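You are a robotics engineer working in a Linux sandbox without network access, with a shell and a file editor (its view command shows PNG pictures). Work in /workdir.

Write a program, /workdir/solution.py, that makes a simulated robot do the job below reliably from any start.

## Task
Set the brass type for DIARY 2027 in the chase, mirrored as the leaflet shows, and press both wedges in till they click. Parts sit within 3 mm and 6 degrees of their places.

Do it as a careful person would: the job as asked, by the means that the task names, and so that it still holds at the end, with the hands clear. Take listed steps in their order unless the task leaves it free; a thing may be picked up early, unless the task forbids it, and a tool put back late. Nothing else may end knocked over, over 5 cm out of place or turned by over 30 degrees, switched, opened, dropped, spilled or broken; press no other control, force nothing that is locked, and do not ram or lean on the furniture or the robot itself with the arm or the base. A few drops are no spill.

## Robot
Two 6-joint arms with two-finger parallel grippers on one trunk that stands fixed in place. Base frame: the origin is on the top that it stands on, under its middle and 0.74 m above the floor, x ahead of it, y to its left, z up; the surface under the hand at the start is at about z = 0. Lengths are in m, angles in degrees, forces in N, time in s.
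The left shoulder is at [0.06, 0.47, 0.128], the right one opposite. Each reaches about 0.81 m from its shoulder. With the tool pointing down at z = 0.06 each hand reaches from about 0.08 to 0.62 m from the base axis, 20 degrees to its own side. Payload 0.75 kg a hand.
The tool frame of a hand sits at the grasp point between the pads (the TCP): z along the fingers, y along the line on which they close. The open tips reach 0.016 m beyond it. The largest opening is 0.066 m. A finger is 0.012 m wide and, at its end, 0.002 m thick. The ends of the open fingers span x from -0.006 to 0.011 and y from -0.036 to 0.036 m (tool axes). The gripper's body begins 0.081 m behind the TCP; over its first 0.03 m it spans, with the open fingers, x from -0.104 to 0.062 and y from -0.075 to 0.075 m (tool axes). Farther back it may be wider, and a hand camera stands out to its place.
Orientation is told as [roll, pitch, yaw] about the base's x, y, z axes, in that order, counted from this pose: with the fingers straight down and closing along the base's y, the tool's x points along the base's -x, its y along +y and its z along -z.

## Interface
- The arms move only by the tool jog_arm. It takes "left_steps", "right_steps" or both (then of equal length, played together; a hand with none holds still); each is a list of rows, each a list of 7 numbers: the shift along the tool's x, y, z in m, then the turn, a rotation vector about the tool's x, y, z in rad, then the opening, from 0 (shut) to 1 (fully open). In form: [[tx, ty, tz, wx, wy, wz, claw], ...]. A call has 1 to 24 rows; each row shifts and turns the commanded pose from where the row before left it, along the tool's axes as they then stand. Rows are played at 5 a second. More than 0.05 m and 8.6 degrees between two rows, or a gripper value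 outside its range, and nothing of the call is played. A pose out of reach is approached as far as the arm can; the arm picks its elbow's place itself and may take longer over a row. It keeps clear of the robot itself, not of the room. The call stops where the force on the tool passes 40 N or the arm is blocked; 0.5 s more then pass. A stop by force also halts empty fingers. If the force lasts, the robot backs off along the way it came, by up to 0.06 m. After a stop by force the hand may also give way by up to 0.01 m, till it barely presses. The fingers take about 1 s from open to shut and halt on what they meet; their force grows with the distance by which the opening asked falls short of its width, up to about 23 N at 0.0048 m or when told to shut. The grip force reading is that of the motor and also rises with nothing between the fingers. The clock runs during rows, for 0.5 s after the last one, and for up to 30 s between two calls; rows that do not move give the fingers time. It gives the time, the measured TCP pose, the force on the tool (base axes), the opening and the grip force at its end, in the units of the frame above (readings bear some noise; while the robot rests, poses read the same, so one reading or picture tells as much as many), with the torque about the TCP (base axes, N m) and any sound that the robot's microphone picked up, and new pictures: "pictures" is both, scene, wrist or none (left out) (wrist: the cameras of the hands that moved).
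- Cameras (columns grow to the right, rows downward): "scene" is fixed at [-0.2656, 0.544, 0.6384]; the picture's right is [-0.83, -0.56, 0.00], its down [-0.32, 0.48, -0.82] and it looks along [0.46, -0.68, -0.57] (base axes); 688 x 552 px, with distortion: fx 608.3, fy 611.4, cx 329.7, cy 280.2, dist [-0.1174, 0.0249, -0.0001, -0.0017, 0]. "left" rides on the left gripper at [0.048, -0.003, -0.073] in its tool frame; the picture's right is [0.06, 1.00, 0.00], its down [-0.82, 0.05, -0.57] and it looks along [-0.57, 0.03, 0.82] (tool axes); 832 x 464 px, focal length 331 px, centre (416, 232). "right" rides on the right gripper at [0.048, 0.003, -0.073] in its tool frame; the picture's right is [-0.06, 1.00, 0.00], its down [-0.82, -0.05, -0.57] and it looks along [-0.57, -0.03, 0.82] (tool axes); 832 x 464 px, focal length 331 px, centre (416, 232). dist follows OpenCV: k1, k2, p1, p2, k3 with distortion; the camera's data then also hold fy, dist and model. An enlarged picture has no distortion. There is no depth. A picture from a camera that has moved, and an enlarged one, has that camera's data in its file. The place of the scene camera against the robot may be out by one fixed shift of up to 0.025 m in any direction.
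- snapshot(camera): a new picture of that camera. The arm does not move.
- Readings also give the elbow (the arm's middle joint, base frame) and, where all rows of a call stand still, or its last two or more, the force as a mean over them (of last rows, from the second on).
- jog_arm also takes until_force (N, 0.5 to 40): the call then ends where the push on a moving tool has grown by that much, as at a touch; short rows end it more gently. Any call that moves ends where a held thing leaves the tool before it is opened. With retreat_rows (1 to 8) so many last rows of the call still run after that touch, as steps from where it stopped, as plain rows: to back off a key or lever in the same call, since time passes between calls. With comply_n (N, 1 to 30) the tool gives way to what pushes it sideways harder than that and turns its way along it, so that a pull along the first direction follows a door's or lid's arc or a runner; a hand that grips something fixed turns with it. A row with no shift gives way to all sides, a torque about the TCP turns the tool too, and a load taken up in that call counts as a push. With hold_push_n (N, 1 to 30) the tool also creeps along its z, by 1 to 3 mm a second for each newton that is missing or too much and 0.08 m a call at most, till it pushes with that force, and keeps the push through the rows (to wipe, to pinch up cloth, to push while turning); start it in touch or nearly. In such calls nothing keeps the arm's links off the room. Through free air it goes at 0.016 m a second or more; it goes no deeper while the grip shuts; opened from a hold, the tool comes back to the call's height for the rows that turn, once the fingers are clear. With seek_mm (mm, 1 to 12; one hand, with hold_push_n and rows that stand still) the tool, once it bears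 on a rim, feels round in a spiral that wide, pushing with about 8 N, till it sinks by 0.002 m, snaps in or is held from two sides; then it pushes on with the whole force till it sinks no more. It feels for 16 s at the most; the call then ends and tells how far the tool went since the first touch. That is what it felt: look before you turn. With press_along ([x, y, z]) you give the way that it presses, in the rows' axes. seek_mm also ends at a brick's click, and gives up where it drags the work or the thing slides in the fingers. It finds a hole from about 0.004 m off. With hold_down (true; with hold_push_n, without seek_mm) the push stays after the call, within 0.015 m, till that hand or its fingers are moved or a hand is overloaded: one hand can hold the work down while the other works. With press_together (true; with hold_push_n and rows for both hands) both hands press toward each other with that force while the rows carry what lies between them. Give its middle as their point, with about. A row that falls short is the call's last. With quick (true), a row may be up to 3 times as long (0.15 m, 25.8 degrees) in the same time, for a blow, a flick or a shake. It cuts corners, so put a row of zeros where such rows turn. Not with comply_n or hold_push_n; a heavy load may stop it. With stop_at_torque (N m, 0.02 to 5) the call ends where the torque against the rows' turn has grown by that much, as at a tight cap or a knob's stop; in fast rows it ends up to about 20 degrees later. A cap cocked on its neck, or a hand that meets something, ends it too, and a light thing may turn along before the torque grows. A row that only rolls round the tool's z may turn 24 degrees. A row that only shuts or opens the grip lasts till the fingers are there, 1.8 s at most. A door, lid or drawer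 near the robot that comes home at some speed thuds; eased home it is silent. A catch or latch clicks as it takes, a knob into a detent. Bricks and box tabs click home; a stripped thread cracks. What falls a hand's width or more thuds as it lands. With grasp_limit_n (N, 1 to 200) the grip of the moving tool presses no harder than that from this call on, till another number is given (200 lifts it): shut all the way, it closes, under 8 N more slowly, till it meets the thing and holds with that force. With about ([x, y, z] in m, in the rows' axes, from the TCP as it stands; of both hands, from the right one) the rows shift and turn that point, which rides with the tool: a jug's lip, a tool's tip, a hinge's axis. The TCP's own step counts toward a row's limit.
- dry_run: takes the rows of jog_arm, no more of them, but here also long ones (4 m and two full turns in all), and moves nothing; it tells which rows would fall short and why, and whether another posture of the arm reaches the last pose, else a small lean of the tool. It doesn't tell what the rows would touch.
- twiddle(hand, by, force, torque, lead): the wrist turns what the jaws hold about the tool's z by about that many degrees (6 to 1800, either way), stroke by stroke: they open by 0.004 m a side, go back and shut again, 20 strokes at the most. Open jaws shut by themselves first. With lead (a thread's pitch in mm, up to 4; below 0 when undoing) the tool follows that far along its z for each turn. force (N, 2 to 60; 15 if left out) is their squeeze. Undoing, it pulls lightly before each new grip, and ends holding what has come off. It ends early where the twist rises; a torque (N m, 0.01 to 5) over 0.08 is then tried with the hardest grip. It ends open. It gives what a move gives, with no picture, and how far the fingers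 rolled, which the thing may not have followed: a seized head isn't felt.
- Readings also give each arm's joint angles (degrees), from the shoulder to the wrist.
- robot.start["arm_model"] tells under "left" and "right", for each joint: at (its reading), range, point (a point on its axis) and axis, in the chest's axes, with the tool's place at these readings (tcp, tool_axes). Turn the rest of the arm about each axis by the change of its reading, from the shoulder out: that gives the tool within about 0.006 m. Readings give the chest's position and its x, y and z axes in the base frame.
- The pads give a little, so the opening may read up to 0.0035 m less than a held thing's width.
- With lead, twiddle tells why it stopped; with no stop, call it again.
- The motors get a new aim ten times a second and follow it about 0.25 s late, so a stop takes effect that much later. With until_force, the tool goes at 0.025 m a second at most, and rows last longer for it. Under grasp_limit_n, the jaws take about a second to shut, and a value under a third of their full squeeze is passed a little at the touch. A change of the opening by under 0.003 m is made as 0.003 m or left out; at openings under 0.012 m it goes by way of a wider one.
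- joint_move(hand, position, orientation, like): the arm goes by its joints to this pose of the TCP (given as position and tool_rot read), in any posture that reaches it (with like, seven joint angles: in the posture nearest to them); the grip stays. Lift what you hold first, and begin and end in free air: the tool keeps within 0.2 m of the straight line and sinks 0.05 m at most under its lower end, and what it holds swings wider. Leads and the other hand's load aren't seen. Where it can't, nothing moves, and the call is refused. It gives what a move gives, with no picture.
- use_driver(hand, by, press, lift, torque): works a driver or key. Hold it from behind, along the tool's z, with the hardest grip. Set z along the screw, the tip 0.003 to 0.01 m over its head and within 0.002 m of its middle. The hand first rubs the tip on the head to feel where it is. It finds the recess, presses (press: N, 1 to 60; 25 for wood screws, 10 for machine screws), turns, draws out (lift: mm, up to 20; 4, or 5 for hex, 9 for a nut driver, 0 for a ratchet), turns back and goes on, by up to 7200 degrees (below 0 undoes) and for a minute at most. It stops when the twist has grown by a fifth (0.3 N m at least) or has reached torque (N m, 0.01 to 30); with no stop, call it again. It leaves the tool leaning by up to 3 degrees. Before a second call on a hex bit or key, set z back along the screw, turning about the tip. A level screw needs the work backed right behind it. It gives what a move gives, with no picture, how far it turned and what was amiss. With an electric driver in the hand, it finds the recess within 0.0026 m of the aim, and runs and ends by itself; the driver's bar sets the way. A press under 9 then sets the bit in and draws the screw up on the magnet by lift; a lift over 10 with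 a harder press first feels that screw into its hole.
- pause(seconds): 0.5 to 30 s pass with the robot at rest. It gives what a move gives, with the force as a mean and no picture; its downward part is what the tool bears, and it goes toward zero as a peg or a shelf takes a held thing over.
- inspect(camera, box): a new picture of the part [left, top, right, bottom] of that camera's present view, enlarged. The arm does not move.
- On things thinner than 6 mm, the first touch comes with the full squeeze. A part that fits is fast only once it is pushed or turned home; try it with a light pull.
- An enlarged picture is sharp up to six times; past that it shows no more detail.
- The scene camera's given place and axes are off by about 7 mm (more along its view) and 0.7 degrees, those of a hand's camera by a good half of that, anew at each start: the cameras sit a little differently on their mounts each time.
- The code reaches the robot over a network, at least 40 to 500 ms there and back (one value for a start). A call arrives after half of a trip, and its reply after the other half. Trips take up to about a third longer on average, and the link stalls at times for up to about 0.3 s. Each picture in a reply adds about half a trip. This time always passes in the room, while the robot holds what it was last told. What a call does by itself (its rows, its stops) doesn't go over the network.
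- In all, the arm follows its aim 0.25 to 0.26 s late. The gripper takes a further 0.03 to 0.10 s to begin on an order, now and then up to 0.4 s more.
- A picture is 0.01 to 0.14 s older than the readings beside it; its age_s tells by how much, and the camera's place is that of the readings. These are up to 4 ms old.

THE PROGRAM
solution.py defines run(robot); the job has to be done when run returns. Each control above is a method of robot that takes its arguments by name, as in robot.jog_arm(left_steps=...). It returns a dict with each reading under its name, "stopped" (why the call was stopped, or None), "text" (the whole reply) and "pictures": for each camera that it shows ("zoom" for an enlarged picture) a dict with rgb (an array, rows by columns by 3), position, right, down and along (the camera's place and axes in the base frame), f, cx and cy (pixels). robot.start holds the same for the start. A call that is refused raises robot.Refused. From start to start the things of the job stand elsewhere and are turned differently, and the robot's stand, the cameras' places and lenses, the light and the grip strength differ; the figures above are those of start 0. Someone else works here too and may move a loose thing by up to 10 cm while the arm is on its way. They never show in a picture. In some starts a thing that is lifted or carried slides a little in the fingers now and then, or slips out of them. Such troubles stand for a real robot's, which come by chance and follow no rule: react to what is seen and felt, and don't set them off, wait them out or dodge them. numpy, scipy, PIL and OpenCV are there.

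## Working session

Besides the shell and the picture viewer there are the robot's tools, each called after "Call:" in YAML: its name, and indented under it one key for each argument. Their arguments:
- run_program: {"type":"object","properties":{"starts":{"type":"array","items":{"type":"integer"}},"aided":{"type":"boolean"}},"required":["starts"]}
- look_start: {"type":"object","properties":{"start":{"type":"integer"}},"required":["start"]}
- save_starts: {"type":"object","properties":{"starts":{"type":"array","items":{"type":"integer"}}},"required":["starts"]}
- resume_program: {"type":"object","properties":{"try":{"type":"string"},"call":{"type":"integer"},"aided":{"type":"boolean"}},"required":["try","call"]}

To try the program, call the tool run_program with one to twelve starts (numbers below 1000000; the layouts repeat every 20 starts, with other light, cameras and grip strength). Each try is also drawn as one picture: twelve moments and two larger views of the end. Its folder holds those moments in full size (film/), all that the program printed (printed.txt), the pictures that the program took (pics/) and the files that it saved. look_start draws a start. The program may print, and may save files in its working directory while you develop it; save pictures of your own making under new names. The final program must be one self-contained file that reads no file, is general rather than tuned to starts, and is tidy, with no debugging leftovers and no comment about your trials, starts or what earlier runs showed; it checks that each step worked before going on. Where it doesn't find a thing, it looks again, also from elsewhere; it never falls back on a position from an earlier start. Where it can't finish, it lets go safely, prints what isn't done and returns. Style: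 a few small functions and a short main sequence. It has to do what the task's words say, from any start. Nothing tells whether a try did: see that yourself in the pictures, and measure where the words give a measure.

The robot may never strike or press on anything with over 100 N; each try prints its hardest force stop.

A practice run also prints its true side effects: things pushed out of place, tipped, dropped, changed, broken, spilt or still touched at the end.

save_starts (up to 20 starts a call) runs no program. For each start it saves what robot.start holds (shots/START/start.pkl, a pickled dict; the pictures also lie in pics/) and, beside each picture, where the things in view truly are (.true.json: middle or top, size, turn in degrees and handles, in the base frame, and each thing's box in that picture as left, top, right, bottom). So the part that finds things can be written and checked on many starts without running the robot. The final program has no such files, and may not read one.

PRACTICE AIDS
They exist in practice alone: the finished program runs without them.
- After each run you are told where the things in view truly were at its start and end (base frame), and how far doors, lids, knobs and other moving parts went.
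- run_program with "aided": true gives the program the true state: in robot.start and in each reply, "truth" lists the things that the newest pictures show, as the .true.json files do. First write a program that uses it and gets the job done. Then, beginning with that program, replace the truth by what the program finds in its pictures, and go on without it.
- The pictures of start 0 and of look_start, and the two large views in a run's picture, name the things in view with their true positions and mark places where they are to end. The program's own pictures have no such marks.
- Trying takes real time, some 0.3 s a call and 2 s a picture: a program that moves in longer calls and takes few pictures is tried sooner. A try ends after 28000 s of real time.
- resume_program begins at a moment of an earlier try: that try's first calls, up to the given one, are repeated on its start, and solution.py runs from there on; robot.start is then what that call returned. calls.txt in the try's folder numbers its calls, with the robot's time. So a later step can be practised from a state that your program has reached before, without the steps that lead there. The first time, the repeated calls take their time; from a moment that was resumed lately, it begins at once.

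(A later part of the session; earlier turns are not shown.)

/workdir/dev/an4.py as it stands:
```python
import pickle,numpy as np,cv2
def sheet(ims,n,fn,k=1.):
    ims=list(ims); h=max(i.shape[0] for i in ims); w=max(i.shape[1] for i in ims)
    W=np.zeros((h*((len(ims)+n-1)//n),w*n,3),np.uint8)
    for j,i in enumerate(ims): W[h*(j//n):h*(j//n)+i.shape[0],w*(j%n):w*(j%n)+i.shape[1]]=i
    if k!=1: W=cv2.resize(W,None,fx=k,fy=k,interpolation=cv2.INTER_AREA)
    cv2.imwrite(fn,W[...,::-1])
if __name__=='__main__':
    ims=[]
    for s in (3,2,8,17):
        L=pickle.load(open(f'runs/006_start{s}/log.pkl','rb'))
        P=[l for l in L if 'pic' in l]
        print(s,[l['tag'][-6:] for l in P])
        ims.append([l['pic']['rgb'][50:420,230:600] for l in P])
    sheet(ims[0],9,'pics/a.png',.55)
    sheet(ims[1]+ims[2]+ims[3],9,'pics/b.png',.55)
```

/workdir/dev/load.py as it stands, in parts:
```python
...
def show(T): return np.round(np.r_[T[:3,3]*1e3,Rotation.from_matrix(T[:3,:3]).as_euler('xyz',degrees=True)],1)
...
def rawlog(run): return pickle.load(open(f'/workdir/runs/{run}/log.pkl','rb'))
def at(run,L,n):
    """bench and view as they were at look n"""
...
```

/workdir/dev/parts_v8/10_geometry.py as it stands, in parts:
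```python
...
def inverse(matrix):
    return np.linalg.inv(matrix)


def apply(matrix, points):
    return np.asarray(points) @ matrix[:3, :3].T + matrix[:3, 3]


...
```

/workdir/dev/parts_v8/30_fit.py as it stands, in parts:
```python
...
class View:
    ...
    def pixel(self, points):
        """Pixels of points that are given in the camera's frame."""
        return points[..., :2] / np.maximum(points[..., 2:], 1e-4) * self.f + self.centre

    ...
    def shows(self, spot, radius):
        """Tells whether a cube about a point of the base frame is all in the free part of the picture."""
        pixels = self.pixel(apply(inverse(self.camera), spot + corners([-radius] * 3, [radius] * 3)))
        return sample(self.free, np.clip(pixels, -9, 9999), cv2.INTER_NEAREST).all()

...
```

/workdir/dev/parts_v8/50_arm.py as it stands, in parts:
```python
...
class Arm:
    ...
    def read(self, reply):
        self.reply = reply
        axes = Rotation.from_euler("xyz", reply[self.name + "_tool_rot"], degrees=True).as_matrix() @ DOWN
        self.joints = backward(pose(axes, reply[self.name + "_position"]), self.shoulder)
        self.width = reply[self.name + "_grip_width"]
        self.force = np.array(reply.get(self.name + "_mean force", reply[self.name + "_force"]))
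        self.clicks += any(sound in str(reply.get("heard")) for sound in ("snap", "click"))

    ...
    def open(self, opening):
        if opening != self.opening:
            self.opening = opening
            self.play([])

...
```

Call:
run_program:
  starts: [100,101,102,103,104,105,106,107,108,109,110,111]

```text
start 100: the program ran to its end; ended at 998 s after 470 calls; force stops 0; side effects: none; picture: runs/028_start100/film.png
truly, at the start (base frame, m): type chase middle [0.165, 0.041, 0.01], turned 154.0 degrees; type letter d middle [0.142, 0.193, 0.012], turned 141.0 degrees; type letter i middle [0.241, 0.145, 0.012], turned -159.0 degrees; type letter a middle [0.406, 0.082, 0.012], turned 103.0 degrees; type letter r middle [0.32, 0.261, 0.02], turned -29.0 degrees; type letter y middle [0.293, 0.15, 0.012], turned 55.0 degrees; type figure two middle [0.151, -0.158, 0.012], turned -175.0 degrees; type figure nought middle [0.288, 0.029, 0.012], turned 162.0 degrees; type figure two middle [0.15, -0.094, 0.012], turned -176.0 degrees; type figure seven middle [0.094, -0.215, 0.012], turned -7.0 degrees; blank quad middle [0.35, -0.024, 0.01], turned -87.0 degrees; locking wedge middle [0.343, 0.109, 0.007], turned -22.0 degrees; locking wedge middle [0.43, -0.147, 0.007], turned 10.0 degrees; leaflet middle [0.579, 0.023, 0.133], turned -84.0 degrees; type letter e middle [0.37, 0.303, 0.02], turned -82.0 degrees; type figure six middle [0.287, -0.116, 0.02], turned -90.0 degrees
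truly, at the end (base frame, m): type chase middle [0.165, 0.041, 0.01], turned 154.0 degrees; type letter d middle [0.115, 0.04, 0.022], turned 154.0 degrees; type letter i middle [0.13, 0.033, 0.022], turned -26.0 degrees; type letter a middle [0.144, 0.026, 0.022], turned 154.0 degrees; type letter r middle [0.163, 0.017, 0.022], turned 154.0 degrees; type letter y middle [0.181, 0.008, 0.022], turned 154.0 degrees; type figure two middle [0.134, 0.082, 0.022], turned 154.0 degrees; type figure nought middle [0.149, 0.074, 0.022], turned -26.0 degrees; type figure two middle [0.165, 0.067, 0.022], turned 154.0 degrees; type figure seven middle [0.181, 0.059, 0.022], turned 154.0 degrees; blank quad middle [0.199, 0.049, 0.02], turned -26.0 degrees; locking wedge middle [0.217, 0.041, 0.023], turned 155.0 degrees; locking wedge middle [0.197, 0.0, 0.023], turned -26.0 degrees; type letter p middle [0.292, 0.403, 0.02], turned -80.0 degrees; letter galley middle [0.339, 0.327, 0.007], turned -83.0 degrees; type letter e middle [0.37, 0.303, 0.02], turned -82.0 degrees
placed 12 clicks [2, 0]

start 101: the program ran to its end; ended at 997 s after 537 calls; force stops 0; side effects: none; picture: runs/028_start101/film.png
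truly, at the start (base frame, m): type chase middle [0.219, -0.014, 0.01], turned -85.0 degrees; type letter d middle [0.109, 0.178, 0.012], turned -61.0 degrees; type letter i middle [0.156, 0.106, 0.012], turned -54.0 degrees; type letter a middle [0.175, 0.156, 0.012], turned 79.0 degrees; type letter r middle [0.321, 0.003, 0.012], turned 32.0 degrees; type letter y middle [0.318, 0.167, 0.02], turned -74.0 degrees; type figure two middle [0.166, -0.269, 0.012], turned -62.0 degrees; type figure nought middle [0.313, -0.13, 0.02], turned -72.0 degrees; type figure two middle [0.173, -0.394, 0.012], turned 120.0 degrees; type figure seven middle [0.345, -0.057, 0.012], turned 159.0 degrees; blank quad middle [0.34, -0.421, 0.01], turned -105.0 degrees; locking wedge middle [0.223, 0.165, 0.007], turned -19.0 degrees; locking wedge middle [0.367, 0.028, 0.007], turned -83.0 degrees; type letter e middle [0.386, 0.194, 0.02], turned -98.0 degrees; type figure six middle [0.264, -0.172, 0.02], turned -88.0 degrees; letter galley middle [0.363, 0.225, 0.007], turned -100.0 degrees
truly, at the end (base frame, m): type chase middle [0.22, -0.017, 0.01], turned -85.0 degrees; type letter d middle [0.247, -0.059, 0.022], turned -85.0 degrees; type letter i middle [0.246, -0.043, 0.022], turned -85.0 degrees; type letter a middle [0.245, -0.027, 0.022], turned -85.0 degrees; type letter r middle [0.243, -0.006, 0.022], turned -85.0 degrees; type letter y middle [0.241, 0.014, 0.022], turned -85.0 degrees; type figure two middle [0.201, -0.065, 0.022], turned -85.0 degrees; type figure nought middle [0.2, -0.047, 0.022], turned -85.0 degrees; type figure two middle [0.198, -0.03, 0.022], turned -85.0 degrees; type figure seven middle [0.197, -0.012, 0.022], turned -85.0 degrees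; blank quad middle [0.195, 0.009, 0.02], turned -85.0 degrees; locking wedge middle [0.239, 0.032, 0.023], turned 95.0 degrees; locking wedge middle [0.194, 0.028, 0.023], turned -86.0 degrees; type letter p middle [0.339, 0.311, 0.02], turned -97.0 degrees; figure galley middle [0.304, -0.235, 0.007], turned -88.0 degrees; letter galley middle [0.363, 0.225, 0.007], turned -100.0 degrees
Trouble: the 2 does not lie as it did
placed 12 clicks [1, 1]

start 102: the program ran to its end; ended at 1127 s after 574 calls; force stops 0; side effects: none; picture: runs/028_start102/film.png
truly, at the start (base frame, m): type chase middle [0.254, 0.128, 0.01], turned -88.0 degrees; type letter d middle [0.216, 0.51, 0.012], turned -43.0 degrees; type letter i middle [0.361, 0.447, 0.02], turned -121.0 degrees; type letter a middle [0.378, 0.518, 0.012], turned -41.0 degrees; type letter r middle [0.551, 0.4, 0.012], turned -152.0 degrees; type letter y middle [0.363, 0.398, 0.02], turned 83.0 degrees; type figure two middle [0.452, 0.027, 0.012], turned 149.0 degrees; type figure nought middle [0.241, -0.001, 0.016], turned 42.0 degrees; type figure two middle [0.449, -0.031, 0.012], turned 129.0 degrees; type figure seven middle [0.16, -0.083, 0.012], turned -152.0 degrees; blank quad middle [0.327, -0.033, 0.018], turned -172.0 degrees; locking wedge middle [0.42, 0.086, 0.007], turned -145.0 degrees; locking wedge middle [0.36, 0.112, 0.007], turned -13.0 degrees; type figure six middle [0.284, -0.046, 0.02], turned -98.0 degrees; figure galley middle [0.313, -0.114, 0.007], turned -98.0 degrees; type letter e middle [0.341, 0.32, 0.02], turned -91.0 degrees
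truly, at the end (base frame, m): type chase middle [0.254, 0.127, 0.01], turned -88.0 degrees; type letter d middle [0.279, 0.084, 0.022], turned -88.0 degrees; type letter i middle [0.279, 0.1, 0.022], turned -88.0 degrees; type letter a middle [0.278, 0.116, 0.022], turned -88.0 degrees; type letter r middle [0.277, 0.137, 0.022], turned -88.0 degrees; type letter y middle [0.276, 0.158, 0.022], turned -88.0 degrees; type figure two middle [0.233, 0.081, 0.022], turned -88.0 degrees; type figure nought middle [0.232, 0.098, 0.022], turned -88.0 degrees; type figure two middle [0.232, 0.116, 0.022], turned -88.0 degrees; type figure seven middle [0.231, 0.134, 0.022], turned -88.0 degrees; blank quad middle [0.23, 0.155, 0.02], turned -88.0 degrees; locking wedge middle [0.23, 0.174, 0.023], turned 92.0 degrees; locking wedge middle [0.276, 0.176, 0.023], turned 91.0 degrees; type letter p middle [0.28, 0.431, 0.02], turned -90.0 degrees; letter galley middle [0.314, 0.349, 0.007], turned -93.0 degrees; type letter e middle [0.341, 0.32, 0.02], turned -91.0 degrees
Trouble: the 7 does not lie as it did
placed 12 clicks [2, 0]

start 103: the program ran to its end; ended at 1048 s after 539 calls; force stops 0; side effects: none; picture: runs/028_start103/film.png
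truly, at the start (base frame, m): type chase middle [0.236, 0.064, 0.01], turned -75.0 degrees; type letter d middle [0.409, 0.027, 0.012], turned 176.0 degrees; type letter i middle [0.097, 0.08, 0.012], turned -121.0 degrees; type letter a middle [0.297, 0.226, 0.02], turned -172.0 degrees; type letter y middle [0.371, 0.238, 0.02], turned -2.0 degrees; type figure two middle [0.449, -0.051, 0.012], turned 98.0 degrees; type figure nought middle [0.192, -0.073, 0.012], turned 58.0 degrees; type figure two middle [0.348, -0.361, 0.012], turned -32.0 degrees; type figure seven middle [0.332, -0.282, 0.02], turned -104.0 degrees; blank quad middle [0.446, -0.137, 0.01], turned -84.0 degrees; locking wedge middle [0.452, 0.302, 0.007], turned 10.0 degrees; locking wedge middle [0.367, 0.119, 0.007], turned -57.0 degrees; type figure six middle [0.287, -0.116, 0.02], turned -90.0 degrees; figure galley middle [0.325, -0.18, 0.007], turned -90.0 degrees; type letter e middle [0.35, 0.274, 0.02], turned -90.0 degrees; letter galley middle [0.323, 0.302, 0.007], turned -91.0 degrees
truly, at the end (base frame, m): type chase middle [0.237, 0.062, 0.01], turned -75.0 degrees; type letter d middle [0.27, 0.025, 0.022], turned -75.0 degrees; type letter i middle [0.266, 0.041, 0.022], turned 105.0 degrees; type letter a middle [0.262, 0.056, 0.022], turned -75.0 degrees; type letter r middle [0.257, 0.077, 0.022], turned -75.0 degrees; type letter y middle [0.251, 0.096, 0.022], turned -75.0 degrees; type figure two middle [0.217, 0.046, 0.022], turned -75.0 degrees; type figure nought middle [0.222, 0.029, 0.022], turned 105.0 degrees; type figure two middle [0.226, 0.012, 0.022], turned -75.0 degrees; type figure seven middle [0.213, 0.063, 0.022], turned -75.0 degrees; blank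 quad middle [0.207, 0.083, 0.02], turned -75.0 degrees; locking wedge middle [0.247, 0.114, 0.023], turned -75.0 degrees; locking wedge middle [0.202, 0.102, 0.023], turned -76.0 degrees; type letter p middle [0.287, 0.384, 0.02], turned -89.0 degrees; letter galley middle [0.323, 0.302, 0.007], turned -91.0 degrees; type letter e middle [0.35, 0.274, 0.02], turned -90.0 degrees
placed 12 clicks [2, 0]

start 104: the program ran to its end; ended at 1166 s after 501 calls; force stops 0; side effects: none; picture: runs/028_start104/film.png
truly, at the start (base frame, m): type chase middle [0.158, 0.027, 0.01], turned 164.0 degrees; type letter d middle [0.224, 0.138, 0.012], turned 85.0 degrees; type letter i middle [0.185, 0.172, 0.012], turned 160.0 degrees; type letter a middle [0.139, 0.231, 0.012], turned -120.0 degrees; type letter r middle [0.24, 0.245, 0.02], turned 153.0 degrees; type letter y middle [0.284, 0.145, 0.012], turned -84.0 degrees; type figure two middle [0.137, -0.111, 0.012], turned 161.0 degrees; type figure nought middle [0.291, -0.155, 0.02], turned 113.0 degrees; type figure two middle [0.35, 0.144, 0.012], turned -84.0 degrees; type figure seven middle [0.289, -0.001, 0.012], turned -173.0 degrees; blank quad middle [0.387, 0.029, 0.01], turned 72.0 degrees; locking wedge middle [0.286, 0.071, 0.007], turned -107.0 degrees; locking wedge middle [0.402, -0.137, 0.007], turned 71.0 degrees; type figure six middle [0.237, -0.116, 0.02], turned -90.0 degrees; figure galley middle [0.275, -0.18, 0.007], turned -90.0 degrees; type letter e middle [0.326, 0.322, 0.02], turned -76.0 degrees
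truly, at the end (base frame, m): type chase middle [0.158, 0.027, 0.01], turned 164.0 degrees; type letter d middle [0.109, 0.017, 0.022], turned 164.0 degrees; type letter i middle [0.124, 0.013, 0.022], turned 164.0 degrees; type letter a middle [0.14, 0.009, 0.022], turned 164.0 degrees; type letter r middle [0.16, 0.003, 0.022], turned 164.0 degrees; type letter y middle [0.18, -0.003, 0.022], turned 164.0 degrees; type figure two middle [0.12, 0.062, 0.022], turned 164.0 degrees; type figure nought middle [0.137, 0.057, 0.022], turned -16.0 degrees; type figure two middle [0.154, 0.053, 0.022], turned 164.0 degrees; type figure seven middle [0.171, 0.048, 0.022], turned 164.0 degrees; blank quad middle [0.191, 0.042, 0.02], turned 163.0 degrees; locking wedge middle [0.21, 0.036, 0.023], turned 163.0 degrees; locking wedge middle [0.197, -0.008, 0.023], turned -17.0 degrees; type letter p middle [0.237, 0.412, 0.02], turned -74.0 degrees; letter galley middle [0.293, 0.342, 0.007], turned -77.0 degrees; type letter e middle [0.326, 0.322, 0.02], turned -76.0 degrees
Trouble: the 0 does not lie as it did
placed 12 clicks [2, 0]

start 105: the program ran to its end; ended at 1218 s after 564 calls; force stops 0; side effects: none; picture: runs/028_start105/film.png
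truly, at the start (base frame, m): type chase middle [0.31, 0.015, 0.01], turned -90.0 degrees; type letter d middle [0.18, 0.046, 0.012], turned 35.0 degrees; type letter i middle [0.328, 0.402, 0.02], turned 38.0 degrees; type letter a middle [0.383, 0.131, 0.012], turned 104.0 degrees; type letter r middle [0.488, -0.019, 0.012], turned 25.0 degrees; type letter y middle [0.406, 0.007, 0.012], turned 86.0 degrees; type figure two middle [0.16, -0.064, 0.012], turned -81.0 degrees; type figure nought middle [0.498, -0.264, 0.012], turned -25.0 degrees; type figure two middle [0.436, -0.055, 0.012], turned 15.0 degrees; type figure seven middle [0.169, -0.127, 0.012], turned 152.0 degrees; blank quad middle [0.416, -0.189, 0.018], turned -76.0 degrees; locking wedge middle [0.468, 0.05, 0.007], turned 45.0 degrees; locking wedge middle [0.49, -0.161, 0.007], turned -110.0 degrees; type figure six middle [0.337, -0.166, 0.02], turned -90.0 degrees; figure galley middle [0.375, -0.23, 0.007], turned -90.0 degrees; type letter e middle [0.342, 0.275, 0.02], turned -93.0 degrees
truly, at the end (base frame, m): type chase middle [0.31, 0.015, 0.01], turned -90.0 degrees; type letter d middle [0.333, -0.029, 0.022], turned -90.0 degrees; type letter i middle [0.333, -0.013, 0.022], turned 90.0 degrees; type letter a middle [0.333, 0.003, 0.022], turned -90.0 degrees; type letter r middle [0.333, 0.024, 0.022], turned -90.0 degrees; type letter y middle [0.333, 0.044, 0.022], turned -90.0 degrees; type figure two middle [0.287, -0.031, 0.022], turned -90.0 degrees; type figure nought middle [0.287, -0.013, 0.022], turned -90.0 degrees; type figure two middle [0.287, 0.004, 0.022], turned -90.0 degrees; type figure seven middle [0.287, 0.022, 0.022], turned -90.0 degrees;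 blank quad middle [0.287, 0.042, 0.02], turned -90.0 degrees; locking wedge middle [0.287, 0.062, 0.023], turned -89.0 degrees; locking wedge middle [0.333, 0.062, 0.023], turned 90.0 degrees; type letter p middle [0.284, 0.388, 0.02], turned -92.0 degrees; letter galley middle [0.316, 0.304, 0.007], turned -95.0 degrees; type letter e middle [0.342, 0.275, 0.02], turned -93.0 degrees
placed 12 clicks [2, 0]

start 106: the program ran to its end; ended at 1380 s after 588 calls; force stops 0; side effects: none; picture: runs/028_start106/film.png
truly, at the start (base frame, m): type chase middle [0.352, 0.042, 0.01], turned -173.0 degrees; type letter d middle [0.499, 0.028, 0.012], turned 177.0 degrees; type letter i middle [0.281, 0.329, 0.006], turned 109.0 degrees; type letter a middle [0.5, 0.163, 0.012], turned 161.0 degrees; type letter r middle [0.431, 0.472, 0.012], turned 104.0 degrees; type letter y middle [0.268, 0.44, 0.012], turned -88.0 degrees; type figure two middle [0.21, -0.188, 0.012], turned 64.0 degrees; type figure nought middle [0.489, -0.124, 0.012], turned 120.0 degrees; type figure two middle [0.18, -0.093, 0.012], turned -142.0 degrees; type figure seven middle [0.209, -0.043, 0.012], turned -47.0 degrees; blank quad middle [0.442, -0.315, 0.018], turned 35.0 degrees; locking wedge middle [0.358, -0.085, 0.007], turned -49.0 degrees; locking wedge middle [0.208, 0.086, 0.007], turned 1.0 degrees; type figure six middle [0.368, -0.199, 0.02], turned -84.0 degrees; type letter e middle [0.403, 0.233, 0.02], turned -89.0 degrees; figure galley middle [0.412, -0.259, 0.007], turned -84.0 degrees
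truly, at the end (base frame, m): type chase middle [0.352, 0.042, 0.01], turned -173.0 degrees; type letter d middle [0.311, 0.014, 0.022], turned -173.0 degrees; type letter i middle [0.327, 0.016, 0.022], turned -173.0 degrees; type letter a middle [0.342, 0.018, 0.022], turned -173.0 degrees; type letter r middle [0.363, 0.021, 0.022], turned -173.0 degrees; type letter y middle [0.384, 0.023, 0.022], turned -173.0 degrees; type figure two middle [0.304, 0.06, 0.022], turned -173.0 degrees; type figure nought middle [0.321, 0.062, 0.022], turned 7.0 degrees; type figure two middle [0.338, 0.064, 0.022], turned -173.0 degrees; type figure seven middle [0.356, 0.066, 0.022], turned -173.0 degrees; blank quad middle [0.377, 0.068, 0.02], turned -173.0 degrees; locking wedge middle [0.402, 0.025, 0.023], turned -173.0 degrees; locking wedge middle [0.396, 0.07, 0.023], turned -173.0 degrees; type letter p middle [0.337, 0.341, 0.02], turned -87.0 degrees; letter galley middle [0.375, 0.26, 0.007], turned -90.0 degrees; figure galley middle [0.412, -0.259, 0.007], turned -84.0 degrees
Trouble: the 2 does not lie as it did
placed 12 clicks [2, 0]

start 107: the program ran to its end; ended at 1081 s after 535 calls; force stops 0; side effects: none; picture: runs/028_start107/film.png
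truly, at the start (base frame, m): type chase middle [0.198, -0.096, 0.01], turned -94.0 degrees; type letter d middle [0.376, -0.001, 0.012], turned -173.0 degrees; type letter i middle [0.299, -0.002, 0.012], turned 74.0 degrees; type letter a middle [0.105, 0.013, 0.012], turned 27.0 degrees; type letter r middle [0.34, -0.143, 0.012], turned -139.0 degrees; type letter y middle [0.165, 0.114, 0.012], turned 21.0 degrees; type figure two middle [0.089, -0.156, 0.012], turned -53.0 degrees; type figure nought middle [0.234, -0.458, 0.012], turned -65.0 degrees; type figure two middle [0.043, -0.341, 0.012], turned 28.0 degrees; type figure seven middle [0.031, -0.193, 0.012], turned 174.0 degrees; blank quad middle [0.365, -0.508, 0.01], turned 21.0 degrees; locking wedge middle [0.394, 0.077, 0.007], turned -83.0 degrees; locking wedge middle [0.4, -0.122, 0.007], turned 40.0 degrees; type figure six middle [0.261, -0.255, 0.02], turned -95.0 degrees; figure galley middle [0.294, -0.322, 0.007], turned -95.0 degrees; type letter p middle [0.237, 0.241, 0.02], turned -87.0 degrees
truly, at the end (base frame, m): type chase middle [0.198, -0.096, 0.01], turned -94.0 degrees; type letter d middle [0.218, -0.141, 0.022], turned -94.0 degrees; type letter i middle [0.219, -0.125, 0.022], turned 86.0 degrees; type letter a middle [0.22, -0.109, 0.022], turned -94.0 degrees; type letter r middle [0.222, -0.088, 0.022], turned -94.0 degrees; type letter y middle [0.223, -0.068, 0.022], turned -94.0 degrees; type figure two middle [0.172, -0.139, 0.022], turned -95.0 degrees; type figure nought middle [0.173, -0.122, 0.022], turned 85.0 degrees; type figure two middle [0.174, -0.104, 0.022], turned -95.0 degrees; type figure seven middle [0.176, -0.087, 0.022], turned -95.0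 degrees; blank quad middle [0.177, -0.066, 0.02], turned 85.0 degrees; locking wedge middle [0.179, -0.047, 0.023], turned 85.0 degrees; locking wedge middle [0.225, -0.05, 0.023], turned 85.0 degrees; figure galley middle [0.294, -0.322, 0.007], turned -95.0 degrees; type figure six middle [0.261, -0.255, 0.02], turned -95.0 degrees; type letter p middle [0.237, 0.241, 0.02], turned -87.0 degrees
Trouble: the right arm did not get there: out of reach
placed 12 clicks [1, 1]

start 108: the program ran to its end; ended at 1781 s after 811 calls; force stops 0; side effects: none; picture: runs/028_start108/film.png
truly, at the start (base frame, m): type chase middle [0.168, 0.085, 0.01], turned 26.0 degrees; type letter d middle [0.44, 0.005, 0.012], turned -128.0 degrees; type letter i middle [0.427, 0.204, 0.006], turned 13.0 degrees; type letter a middle [0.351, 0.225, 0.02], turned -9.0 degrees; type letter r middle [0.338, 0.488, 0.012], turned 67.0 degrees; type letter y middle [0.565, 0.289, 0.012], turned 120.0 degrees; type figure two middle [0.463, -0.046, 0.012], turned -15.0 degrees; type figure nought middle [0.228, -0.184, 0.02], turned -98.0 degrees; type figure two middle [0.308, 0.0, 0.012], turned -63.0 degrees; type figure seven middle [0.425, -0.213, 0.012], turned 138.0 degrees; blank quad middle [0.275, -0.218, 0.018], turned -54.0 degrees; locking wedge middle [0.156, 0.224, 0.007], turned -40.0 degrees; locking wedge middle [0.305, 0.145, 0.007], turned -145.0 degrees; type figure six middle [0.226, -0.139, 0.02], turned -74.0 degrees; figure galley middle [0.281, -0.19, 0.007], turned -74.0 degrees; type letter e middle [0.353, 0.283, 0.02], turned -89.0 degrees
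truly, at the end (base frame, m): type chase middle [0.168, 0.085, 0.01], turned 26.0 degrees; type letter d middle [0.197, 0.125, 0.022], turned 26.0 degrees; type letter i middle [0.183, 0.118, 0.022], turned -154.0 degrees; type letter a middle [0.169, 0.111, 0.022], turned 26.0 degrees; type letter r middle [0.149, 0.102, 0.022], turned 26.0 degrees; type letter y middle [0.661, 0.269, 0.012], turned 115.0 degrees; type figure two middle [0.463, -0.046, 0.012], turned -15.0 degrees; type figure nought middle [0.228, -0.184, 0.02], turned -98.0 degrees; type figure two middle [0.308, 0.0, 0.012], turned -63.0 degrees; type figure seven middle [0.425, -0.213, 0.012], turned 138.0 degrees; blank quad middle [0.275, -0.218, 0.018], turned -54.0 degrees; locking wedge middle [0.156, 0.224, 0.007], turned -40.0 degrees; locking wedge middle [0.305, 0.145, 0.007], turned -145.0 degrees; type letter p middle [0.287, 0.391, 0.02], turned -87.0 degrees; letter galley middle [0.325, 0.31, 0.007], turned -90.0 degrees; type letter e middle [0.353, 0.283, 0.02], turned -89.0 degrees
Trouble: the Y does not lie as it did
Trouble: the Y can't be found
Trouble: the Y can't be found
Trouble: the Y can't be found
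Trouble: the Y can't be found
Trouble: the Y can't be found
Trouble: the Y can't be found
Not done: set the Y, set the 2, set the 0, set the 2, set the 7, set the quad, set the upper wedge, press the upper wedge, set the lower wedge, press the lower wedge
placed 4 clicks [0, 0]

start 109: the program ran to its end; ended at 1125 s after 503 calls; force stops 0; side effects: none; picture: runs/028_start109/film.png
truly, at the start (base frame, m): type chase middle [0.26, -0.035, 0.01], turned -90.0 degrees; type letter d middle [0.275, 0.13, 0.02], turned 93.0 degrees; type letter i middle [0.199, -0.14, 0.012], turned 62.0 degrees; type letter a middle [0.207, 0.263, 0.012], turned -179.0 degrees; type letter r middle [0.137, 0.01, 0.012], turned 164.0 degrees; type letter y middle [0.346, 0.239, 0.02], turned -50.0 degrees; type figure two middle [0.143, -0.346, 0.012], turned 63.0 degrees; type figure nought middle [0.384, -0.088, 0.012], turned -14.0 degrees; type figure two middle [0.436, -0.07, 0.012], turned 50.0 degrees; type figure seven middle [0.361, 0.002, 0.012], turned -40.0 degrees; blank quad middle [0.457, -0.37, 0.01], turned 114.0 degrees; locking wedge middle [0.439, 0.13, 0.007], turned 3.0 degrees; locking wedge middle [0.434, -0.199, 0.007], turned 155.0 degrees; type letter e middle [0.353, 0.183, 0.02], turned -89.0 degrees; letter galley middle [0.325, 0.21, 0.007], turned -90.0 degrees; figure galley middle [0.325, -0.28, 0.007], turned -90.0 degrees
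truly, at the end (base frame, m): type chase middle [0.26, -0.035, 0.01], turned -90.0 degrees; type letter d middle [0.283, -0.079, 0.022], turned -90.0 degrees; type letter i middle [0.283, -0.063, 0.022], turned 90.0 degrees; type letter a middle [0.283, -0.047, 0.022], turned -90.0 degrees; type letter r middle [0.283, -0.026, 0.022], turned -90.0 degrees; type letter y middle [0.283, -0.006, 0.022], turned -90.0 degrees; type figure two middle [0.237, -0.081, 0.022], turned -90.0 degrees; type figure nought middle [0.237, -0.063, 0.022], turned -90.0 degrees; type figure two middle [0.237, -0.046, 0.022], turned -90.0 degrees; type figure seven middle [0.237, -0.028, 0.022], turned -90.0 degrees; blank quad middle [0.237, -0.008, 0.02], turned -90.0 degrees; locking wedge middle [0.283, 0.012, 0.023], turned 90.0 degrees; locking wedge middle [0.237, 0.012, 0.023], turned -89.0 degrees; type letter p middle [0.287, 0.291, 0.02], turned -87.0 degrees; figure galley middle [0.325, -0.28, 0.007], turned -90.0 degrees; type figure six middle [0.287, -0.216, 0.02], turned -90.0 degrees
placed 12 clicks [2, 0]

start 110: the program ran to its end; ended at 1035 s after 529 calls; force stops 0; side effects: none; picture: runs/028_start110/film.png
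truly, at the start (base frame, m): type chase middle [0.21, -0.035, 0.01], turned -90.0 degrees; type letter d middle [0.036, 0.12, 0.012], turned 40.0 degrees; type letter i middle [0.397, 0.099, 0.012], turned -44.0 degrees; type letter a middle [0.242, 0.163, 0.02], turned 13.0 degrees; type letter r middle [0.418, 0.21, 0.012], turned 13.0 degrees; type letter y middle [0.088, 0.066, 0.012], turned -120.0 degrees; type figure two middle [0.271, -0.214, 0.02], turned -100.0 degrees; type figure nought middle [0.313, -0.13, 0.012], turned 115.0 degrees; type figure two middle [0.051, -0.197, 0.012], turned 128.0 degrees; type figure seven middle [0.072, -0.075, 0.012], turned 9.0 degrees; blank quad middle [0.317, -0.459, 0.01], turned 49.0 degrees; locking wedge middle [0.357, -0.014, 0.007], turned -63.0 degrees; locking wedge middle [0.082, -0.021, 0.007], turned -94.0 degrees; type figure six middle [0.244, -0.261, 0.02], turned -76.0 degrees; figure galley middle [0.297, -0.313, 0.007], turned -76.0 degrees; leaflet middle [0.546, -0.079, 0.133], turned -94.0 degrees
truly, at the end (base frame, m): type chase middle [0.21, -0.036, 0.01], turned -90.0 degrees; type letter d middle [0.233, -0.08, 0.022], turned -90.0 degrees; type letter i middle [0.233, -0.064, 0.022], turned -90.0 degrees; type letter a middle [0.233, -0.048, 0.022], turned -90.0 degrees; type letter r middle [0.233, -0.027, 0.022], turned -90.0 degrees; type letter y middle [0.233, -0.006, 0.022], turned -90.0 degrees; type figure two middle [0.187, -0.081, 0.022], turned -90.0 degrees; type figure nought middle [0.187, -0.064, 0.022], turned -90.0 degrees; type figure two middle [0.187, -0.046, 0.022], turned -90.0 degrees; type figure seven middle [0.187, -0.029, 0.022], turned -90.0 degrees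; blank quad middle [0.187, -0.008, 0.02], turned 90.0 degrees; locking wedge middle [0.187, 0.012, 0.023], turned 90.0 degrees; locking wedge middle [0.233, 0.012, 0.023], turned 89.0 degrees; figure galley middle [0.297, -0.313, 0.007], turned -75.0 degrees; type figure six middle [0.244, -0.261, 0.02], turned -75.0 degrees; letter galley middle [0.269, 0.224, 0.007], turned -88.0 degrees
placed 12 clicks [2, 0]

start 111: the program ran to its end; ended at 1081 s after 488 calls; force stops 0; side effects: none; picture: runs/028_start111/film.png
truly, at the start (base frame, m): type chase middle [0.187, 0.049, 0.01], turned -128.0 degrees; type letter d middle [0.491, 0.27, 0.012], turned -6.0 degrees; type letter i middle [0.479, 0.099, 0.012], turned 2.0 degrees; type letter a middle [0.246, 0.24, 0.012], turned -136.0 degrees; type letter r middle [0.471, 0.192, 0.012], turned -150.0 degrees; type letter y middle [0.32, 0.188, 0.012], turned -179.0 degrees; type figure two middle [0.325, 0.072, 0.012], turned 145.0 degrees; type figure nought middle [0.374, 0.046, 0.012], turned -128.0 degrees; type figure two middle [0.42, -0.029, 0.02], turned -153.0 degrees; type figure seven middle [0.145, -0.184, 0.012], turned -85.0 degrees; blank quad middle [0.254, -0.146, 0.01], turned 88.0 degrees; locking wedge middle [0.526, 0.381, 0.007], turned 69.0 degrees; locking wedge middle [0.496, -0.156, 0.007], turned -120.0 degrees; type figure six middle [0.337, -0.066, 0.02], turned -90.0 degrees; figure galley middle [0.375, -0.13, 0.007], turned -90.0 degrees; type letter e middle [0.403, 0.333, 0.02], turned -89.0 degrees
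truly, at the end (base frame, m): type chase middle [0.187, 0.049, 0.01], turned -128.0 degrees; type letter d middle [0.178, 0.0, 0.022], turned -128.0 degrees; type letter i middle [0.188, 0.012, 0.022], turned -128.0 degrees; type letter a middle [0.197, 0.025, 0.022], turned -128.0 degrees; type letter r middle [0.21, 0.042, 0.022], turned -128.0 degrees; type letter y middle [0.223, 0.058, 0.022], turned -128.0 degrees; type figure two middle [0.162, 0.055, 0.022], turned -128.0 degrees; type figure nought middle [0.152, 0.041, 0.022], turned -128.0 degrees; type figure two middle [0.141, 0.027, 0.022], turned -128.0 degrees; type figure seven middle [0.173, 0.069, 0.022], turned -128.0 degrees; blank quad middle [0.186, 0.085, 0.02], turned -128.0 degrees; locking wedge middle [0.198, 0.1, 0.023], turned 52.0 degrees; locking wedge middle [0.234, 0.072, 0.023], turned 52.0 degrees; type letter p middle [0.337, 0.441, 0.02], turned -87.0 degrees; letter galley middle [0.375, 0.36, 0.007], turned -90.0 degrees; type letter e middle [0.403, 0.333, 0.02], turned -89.0 degrees
placed 12 clicks [2, 0]
```

```bash
cd /workdir; grep -n "^Y \|TROUBLE\|examine Y\|hover" runs/028_start108/notes.txt | tail -14; cat dev/w.py; python - <<'E'
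exec(open('/workdir/dev/load.py').read())
L=rawlog('028_start108')
for n,l in enumerate(L[:-1]):
    if n>=62 and n<112:
        b,a,v=at('',L,n); p=np.array([.661,.269,.02]); px=v.pixel(apply(inverse(v.camera),p))
        print(n,l['chain'][:2],l['h'],np.round(v.camera[:3,3],2),np.round(px),v.shows(p,.015))
print([show(x.pose) for x in L[-1]['leaflet']])
E
```

```text
33:   hover 46 0.32 [-0.4  0.2  0.8  0.  -0.1 -0.1]
39:   hover 51 0.37 [-0.9  0.3 -1.4 -0.1 -0.3 -0.2]
62:   hover 60 0.52 [-0.2 -0.3  0.2 -0.1  0.1 -0.1]
84:   hover 69 0.5 [-0.1  0.3  0.4  0.  -0.1  0.1]
103:   examine Y 77 [33.2] [0.52] [565.8 287.5  10.8  -0.3   0.1 119.2]
104:Y left [565.8 287.5  10.8  -0.3   0.1 119.2] seat [ 0.01  0.   -1.  ] 572
105:   hover 78 0.01 [ 1.3 -1.6  0.6 -0.1  0.3 -0.2]
106:TROUBLE the Y does not lie as it did 588 282
109:TROUBLE the Y can't be found 789 797
111:TROUBLE the Y can't be found 933 991
113:TROUBLE the Y can't be found 1128 1186
115:TROUBLE the Y can't be found 1323 1381
117:TROUBLE the Y can't be found 1518 1576
119:TROUBLE the Y can't be found 1714 1771
# usage: w.py cols scale run:n,n ...  (overlays held piece, chase and loose pieces as known after the look)
exec(open('/workdir/dev/load.py').read())
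ims=[]
for spec in sys.argv[3:]:
    run,ns=spec.split(':'); L=rawlog(run)
    for n in map(int,ns.split(',')):
        b,a,v=at(run,L,n); l=L[n]
        nx=L[n+1] if 'pic' in L[n+1] else l
        im=v.rgb.copy(); ch=nx['chase']; boxes=[(inverse(v.camera)@ch@T,-SHAPES[m].half,SHAPES[m].half) for m,T in l['placed']]
        if l['held']:
            T=inverse(a.mount)@(nx['in_hand'] if nx['held'] else l['in_hand']); overlay(v,SHAPES[l['held']],T,im,(0,255,255),1); boxes.append((T,-SHAPES[l['held']].half,SHAPES[l['held']].half))
        for m,T in nx['loose']:
            if m!='brass': overlay(v,SHAPES[m],inverse(v.camera)@T,im,(255,0,255),1)
        overlay(v,SHAPES['chase'],inverse(v.camera)@ch,im,(0,255,0),1,boxes)
        cv2.putText(im,f"{run[-2:]} {n} {l['chain'][:2][-1]}",(5,24),0,.8,(255,255,255),2); ims.append(im)
sheet(ims,int(sys.argv[1]),'pics/a.png',float(sys.argv[2]))
62 ['sight', 'line_up'] left [0.13 0.08 0.16] [281. 850.] False
63 ['sight', 'line_up'] left [0.13 0.08 0.14] [ 251. 1050.] False
64 ['sight', 'line_up'] left [0.13 0.07 0.12] [ 252. 1084.] False
65 ['sight', 'lower'] left [0.12 0.08 0.11] [ 262. 1086.] False
66 ['confirm', 'insert'] left [0.13 0.09 0.16] [291. 914.] False
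67 ['find', 'set_piece'] left [0.28 0.46 0.19] [ -528. -2415.] False
68 ['close_up', 'examine'] left [0.28 0.46 0.19] [-1580. -5188.] False
69 ['close_up', 'come_down_on'] left [0.35 0.53 0.15] [2201.  701.] False
70 ['pick', 'set_piece'] left [0.35 0.53 0.14] [1781.  591.] False
71 ['sight', 'line_up'] left [0.18 0.13 0.16] [  433171. -2561835.] False
72 ['sight', 'line_up'] left [0.18 0.13 0.14] [  588932. -3129537.] False
73 ['sight', 'line_up'] left [0.18 0.13 0.12] [  583447. -3064316.] False
74 ['sight', 'lower'] left [0.19 0.12 0.11] [  655856. -2968049.] False
75 ['confirm', 'insert'] left [0.19 0.12 0.16] [  558624. -2815482.] False
76 ['find', 'set_piece'] left [0.52 0.26 0.2 ] [ 636. -119.] False
77 ['close_up', 'examine'] left [0.52 0.26 0.2 ] [ 894. -312.] False
78 ['close_up', 'come_down_on'] left [0.59 0.25 0.15] [-265. -380.] False
79 ['overview', 'find_chase_again'] left [0.17 0.08 0.3 ] [597. 775.] False
80 ['find', 'set_piece'] left [0.51 0.32 0.19] [176. 220.] False
81 ['overview', 'survey_views'] left [0.03 0.26 0.41] [385. 740.] False
82 ['overview', 'survey_views'] left [0.14 0.26 0.42] [389. 672.] False
83 ['overview', 'survey_views'] left [0.2  0.26 0.41] [393. 557.] False
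84 ['overview', 'survey_views'] left [0.31 0.26 0.41] [396. 479.] False
85 ['overview', 'survey_views'] left [0.38 0.27 0.4 ] [403. 369.] True
86 ['overview', 'survey_views'] left [0.44 0.33 0.38] [406. 251.] True
87 ['overview', 'survey_views'] right [ 0.03 -0.26  0.41] [933. 732.] False
88 ['overview', 'survey_views'] right [ 0.14 -0.26  0.42] [965. 662.] False
89 ['overview', 'survey_views'] right [ 0.25 -0.26  0.42] [1009.  580.] False
90 ['overview', 'survey_views'] right [ 0.31 -0.26  0.41] [1007.  457.] False
91 ['overview', 'survey_views'] right [ 0.38 -0.26  0.4 ] [1043.  341.] False
92 ['overview', 'survey_views'] right [ 0.44 -0.33  0.38] [1023.  167.] False
93 ['overview', 'survey_views'] right [ 0.03 -0.12  0.34] [837. 801.] False
94 ['overview', 'survey_views'] right [ 0.14 -0.12  0.34] [869. 730.] False
95 ['overview', 'survey_views'] right [ 0.25 -0.11  0.35] [904. 646.] False
96 ['overview', 'survey_views'] right [ 0.32 -0.11  0.34] [907. 508.] False
97 ['overview', 'survey_views'] right [ 0.39 -0.17  0.33] [877. 336.] False
98 ['overview', 'survey_views'] right [ 0.46 -0.22  0.31] [860. 157.] False
99 ['overview', 'survey_views'] right [ 0.03 -0.41  0.34] [1160.  800.] False
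100 ['overview', 'survey_views'] right [ 0.14 -0.41  0.34] [1214.  726.] False
101 ['overview', 'survey_views'] right [ 0.25 -0.41  0.34] [1279.  644.] False
102 ['overview', 'survey_views'] right [ 0.36 -0.41  0.35] [1358.  530.] False
103 ['overview', 'survey_views'] right [ 0.43 -0.42  0.34] [1416.  380.] False
104 ['overview', 'survey_views'] right [ 0.5  -0.41  0.34] [1546.  223.] False
105 ['overview', 'survey_views'] left [0.03 0.11 0.34] [529. 811.] False
106 ['overview', 'survey_views'] left [0.14 0.11 0.34] [543. 742.] False
107 ['overview', 'survey_views'] left [0.25 0.11 0.34] [559. 662.] False
108 ['overview', 'survey_views'] left [0.32 0.11 0.34] [570. 533.] False
109 ['overview', 'survey_views'] left [0.39 0.17 0.33] [594. 435.] False
110 ['overview', 'survey_views'] left [0.46 0.22 0.31] [631. 328.] False
111 ['overview', 'survey_views'] left [-0.01  0.41  0.34] [256. 729.] False
[array([619. , -20.1, 113.2,  -0. ,  27. ,  -4.3]), array([650.7, -22.5,  50. ,   0. ,   0. ,  -4.3])]
```

View /workdir/runs/028_start108/film.png

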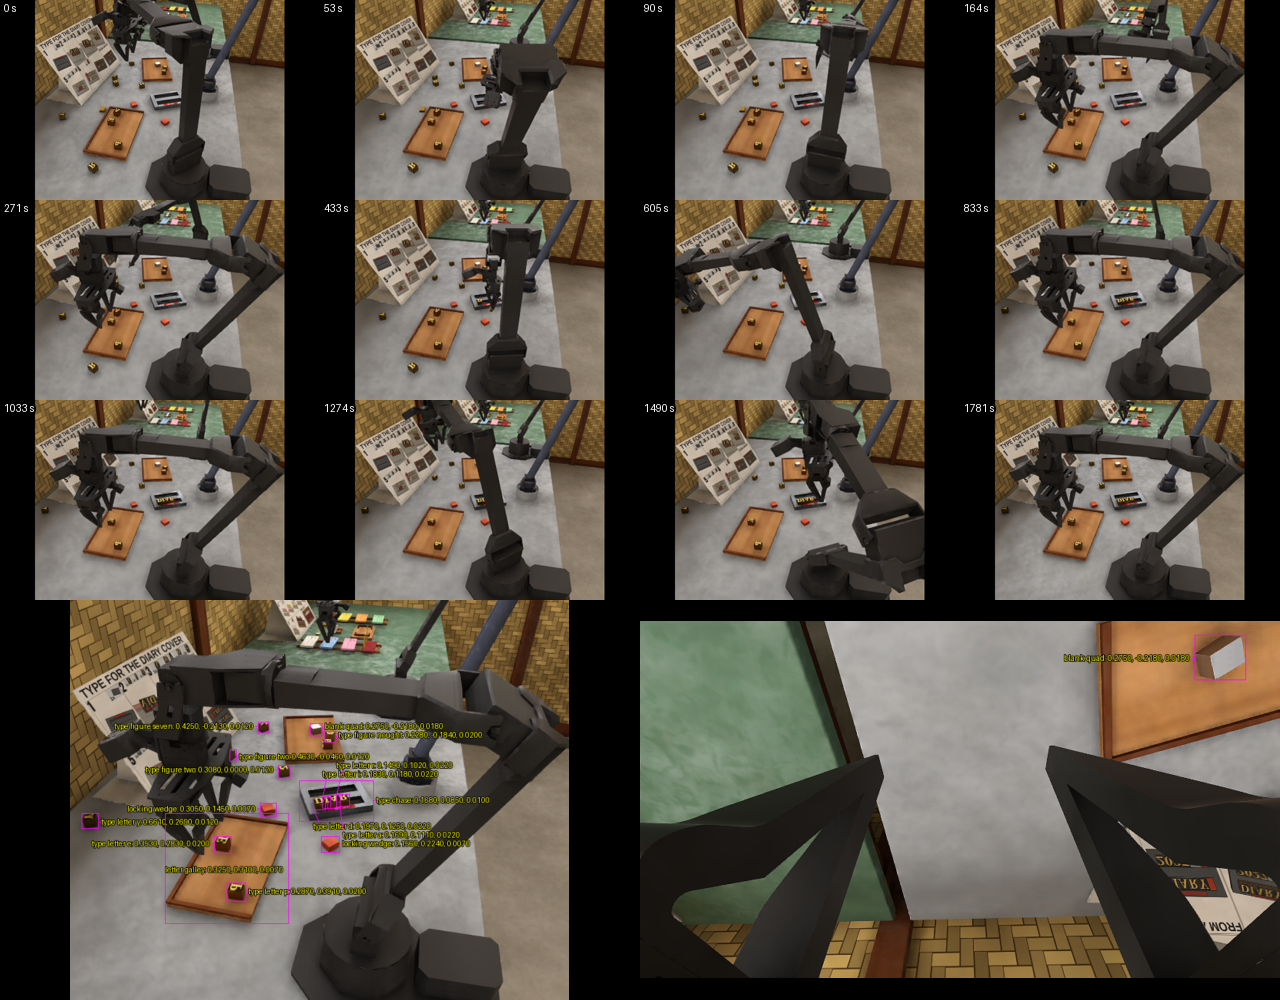

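```bash
cd /workdir && python dev/w.py 2 0.9 028_start108:80,85,86,92,104,110 >/dev/null 2>&1; python - <<'E'
import glob,json,numpy as np
P=[]
for f in glob.glob('/workdir/shots/*/pics/*true.json')+glob.glob('/workdir/shots/*/*true.json'):
    t=json.load(open(f)); t=t if isinstance(t,list) else t.get('things',t)
    for x in t:
        if isinstance(x,dict) and ('type letter' in x['name'] or 'figure' in x['name'] and 'galley' not in x['name'] or 'wedge' in x['name'] or 'quad' in x['name']): P.append(x.get('middle',x.get('top')))
P=np.unique(np.round(P,3),axis=0); print(len(P),P.min(0),P.max(0))
d=np.hypot(P[:,0]-.06,np.abs(P[:,1])-.47); print('to nearest shoulder',np.sort(d)[[0,1,2,-6,-5,-4,-3,-2,-1]].round(3)); print(P[np.argsort(-P[:,0])[:8]]); print(P[np.argsort(-np.abs(P[:,1]))[:6]]); print(P[np.argsort(-d)[:8]]);print(P[np.argsort(P[:,0])[:8]])
E
```

```text
Traceback (most recent call last):
  File "<stdin>", line 7, in <module>
TypeError: unsupported operand type(s) for *: 'NoneType' and 'float'
```

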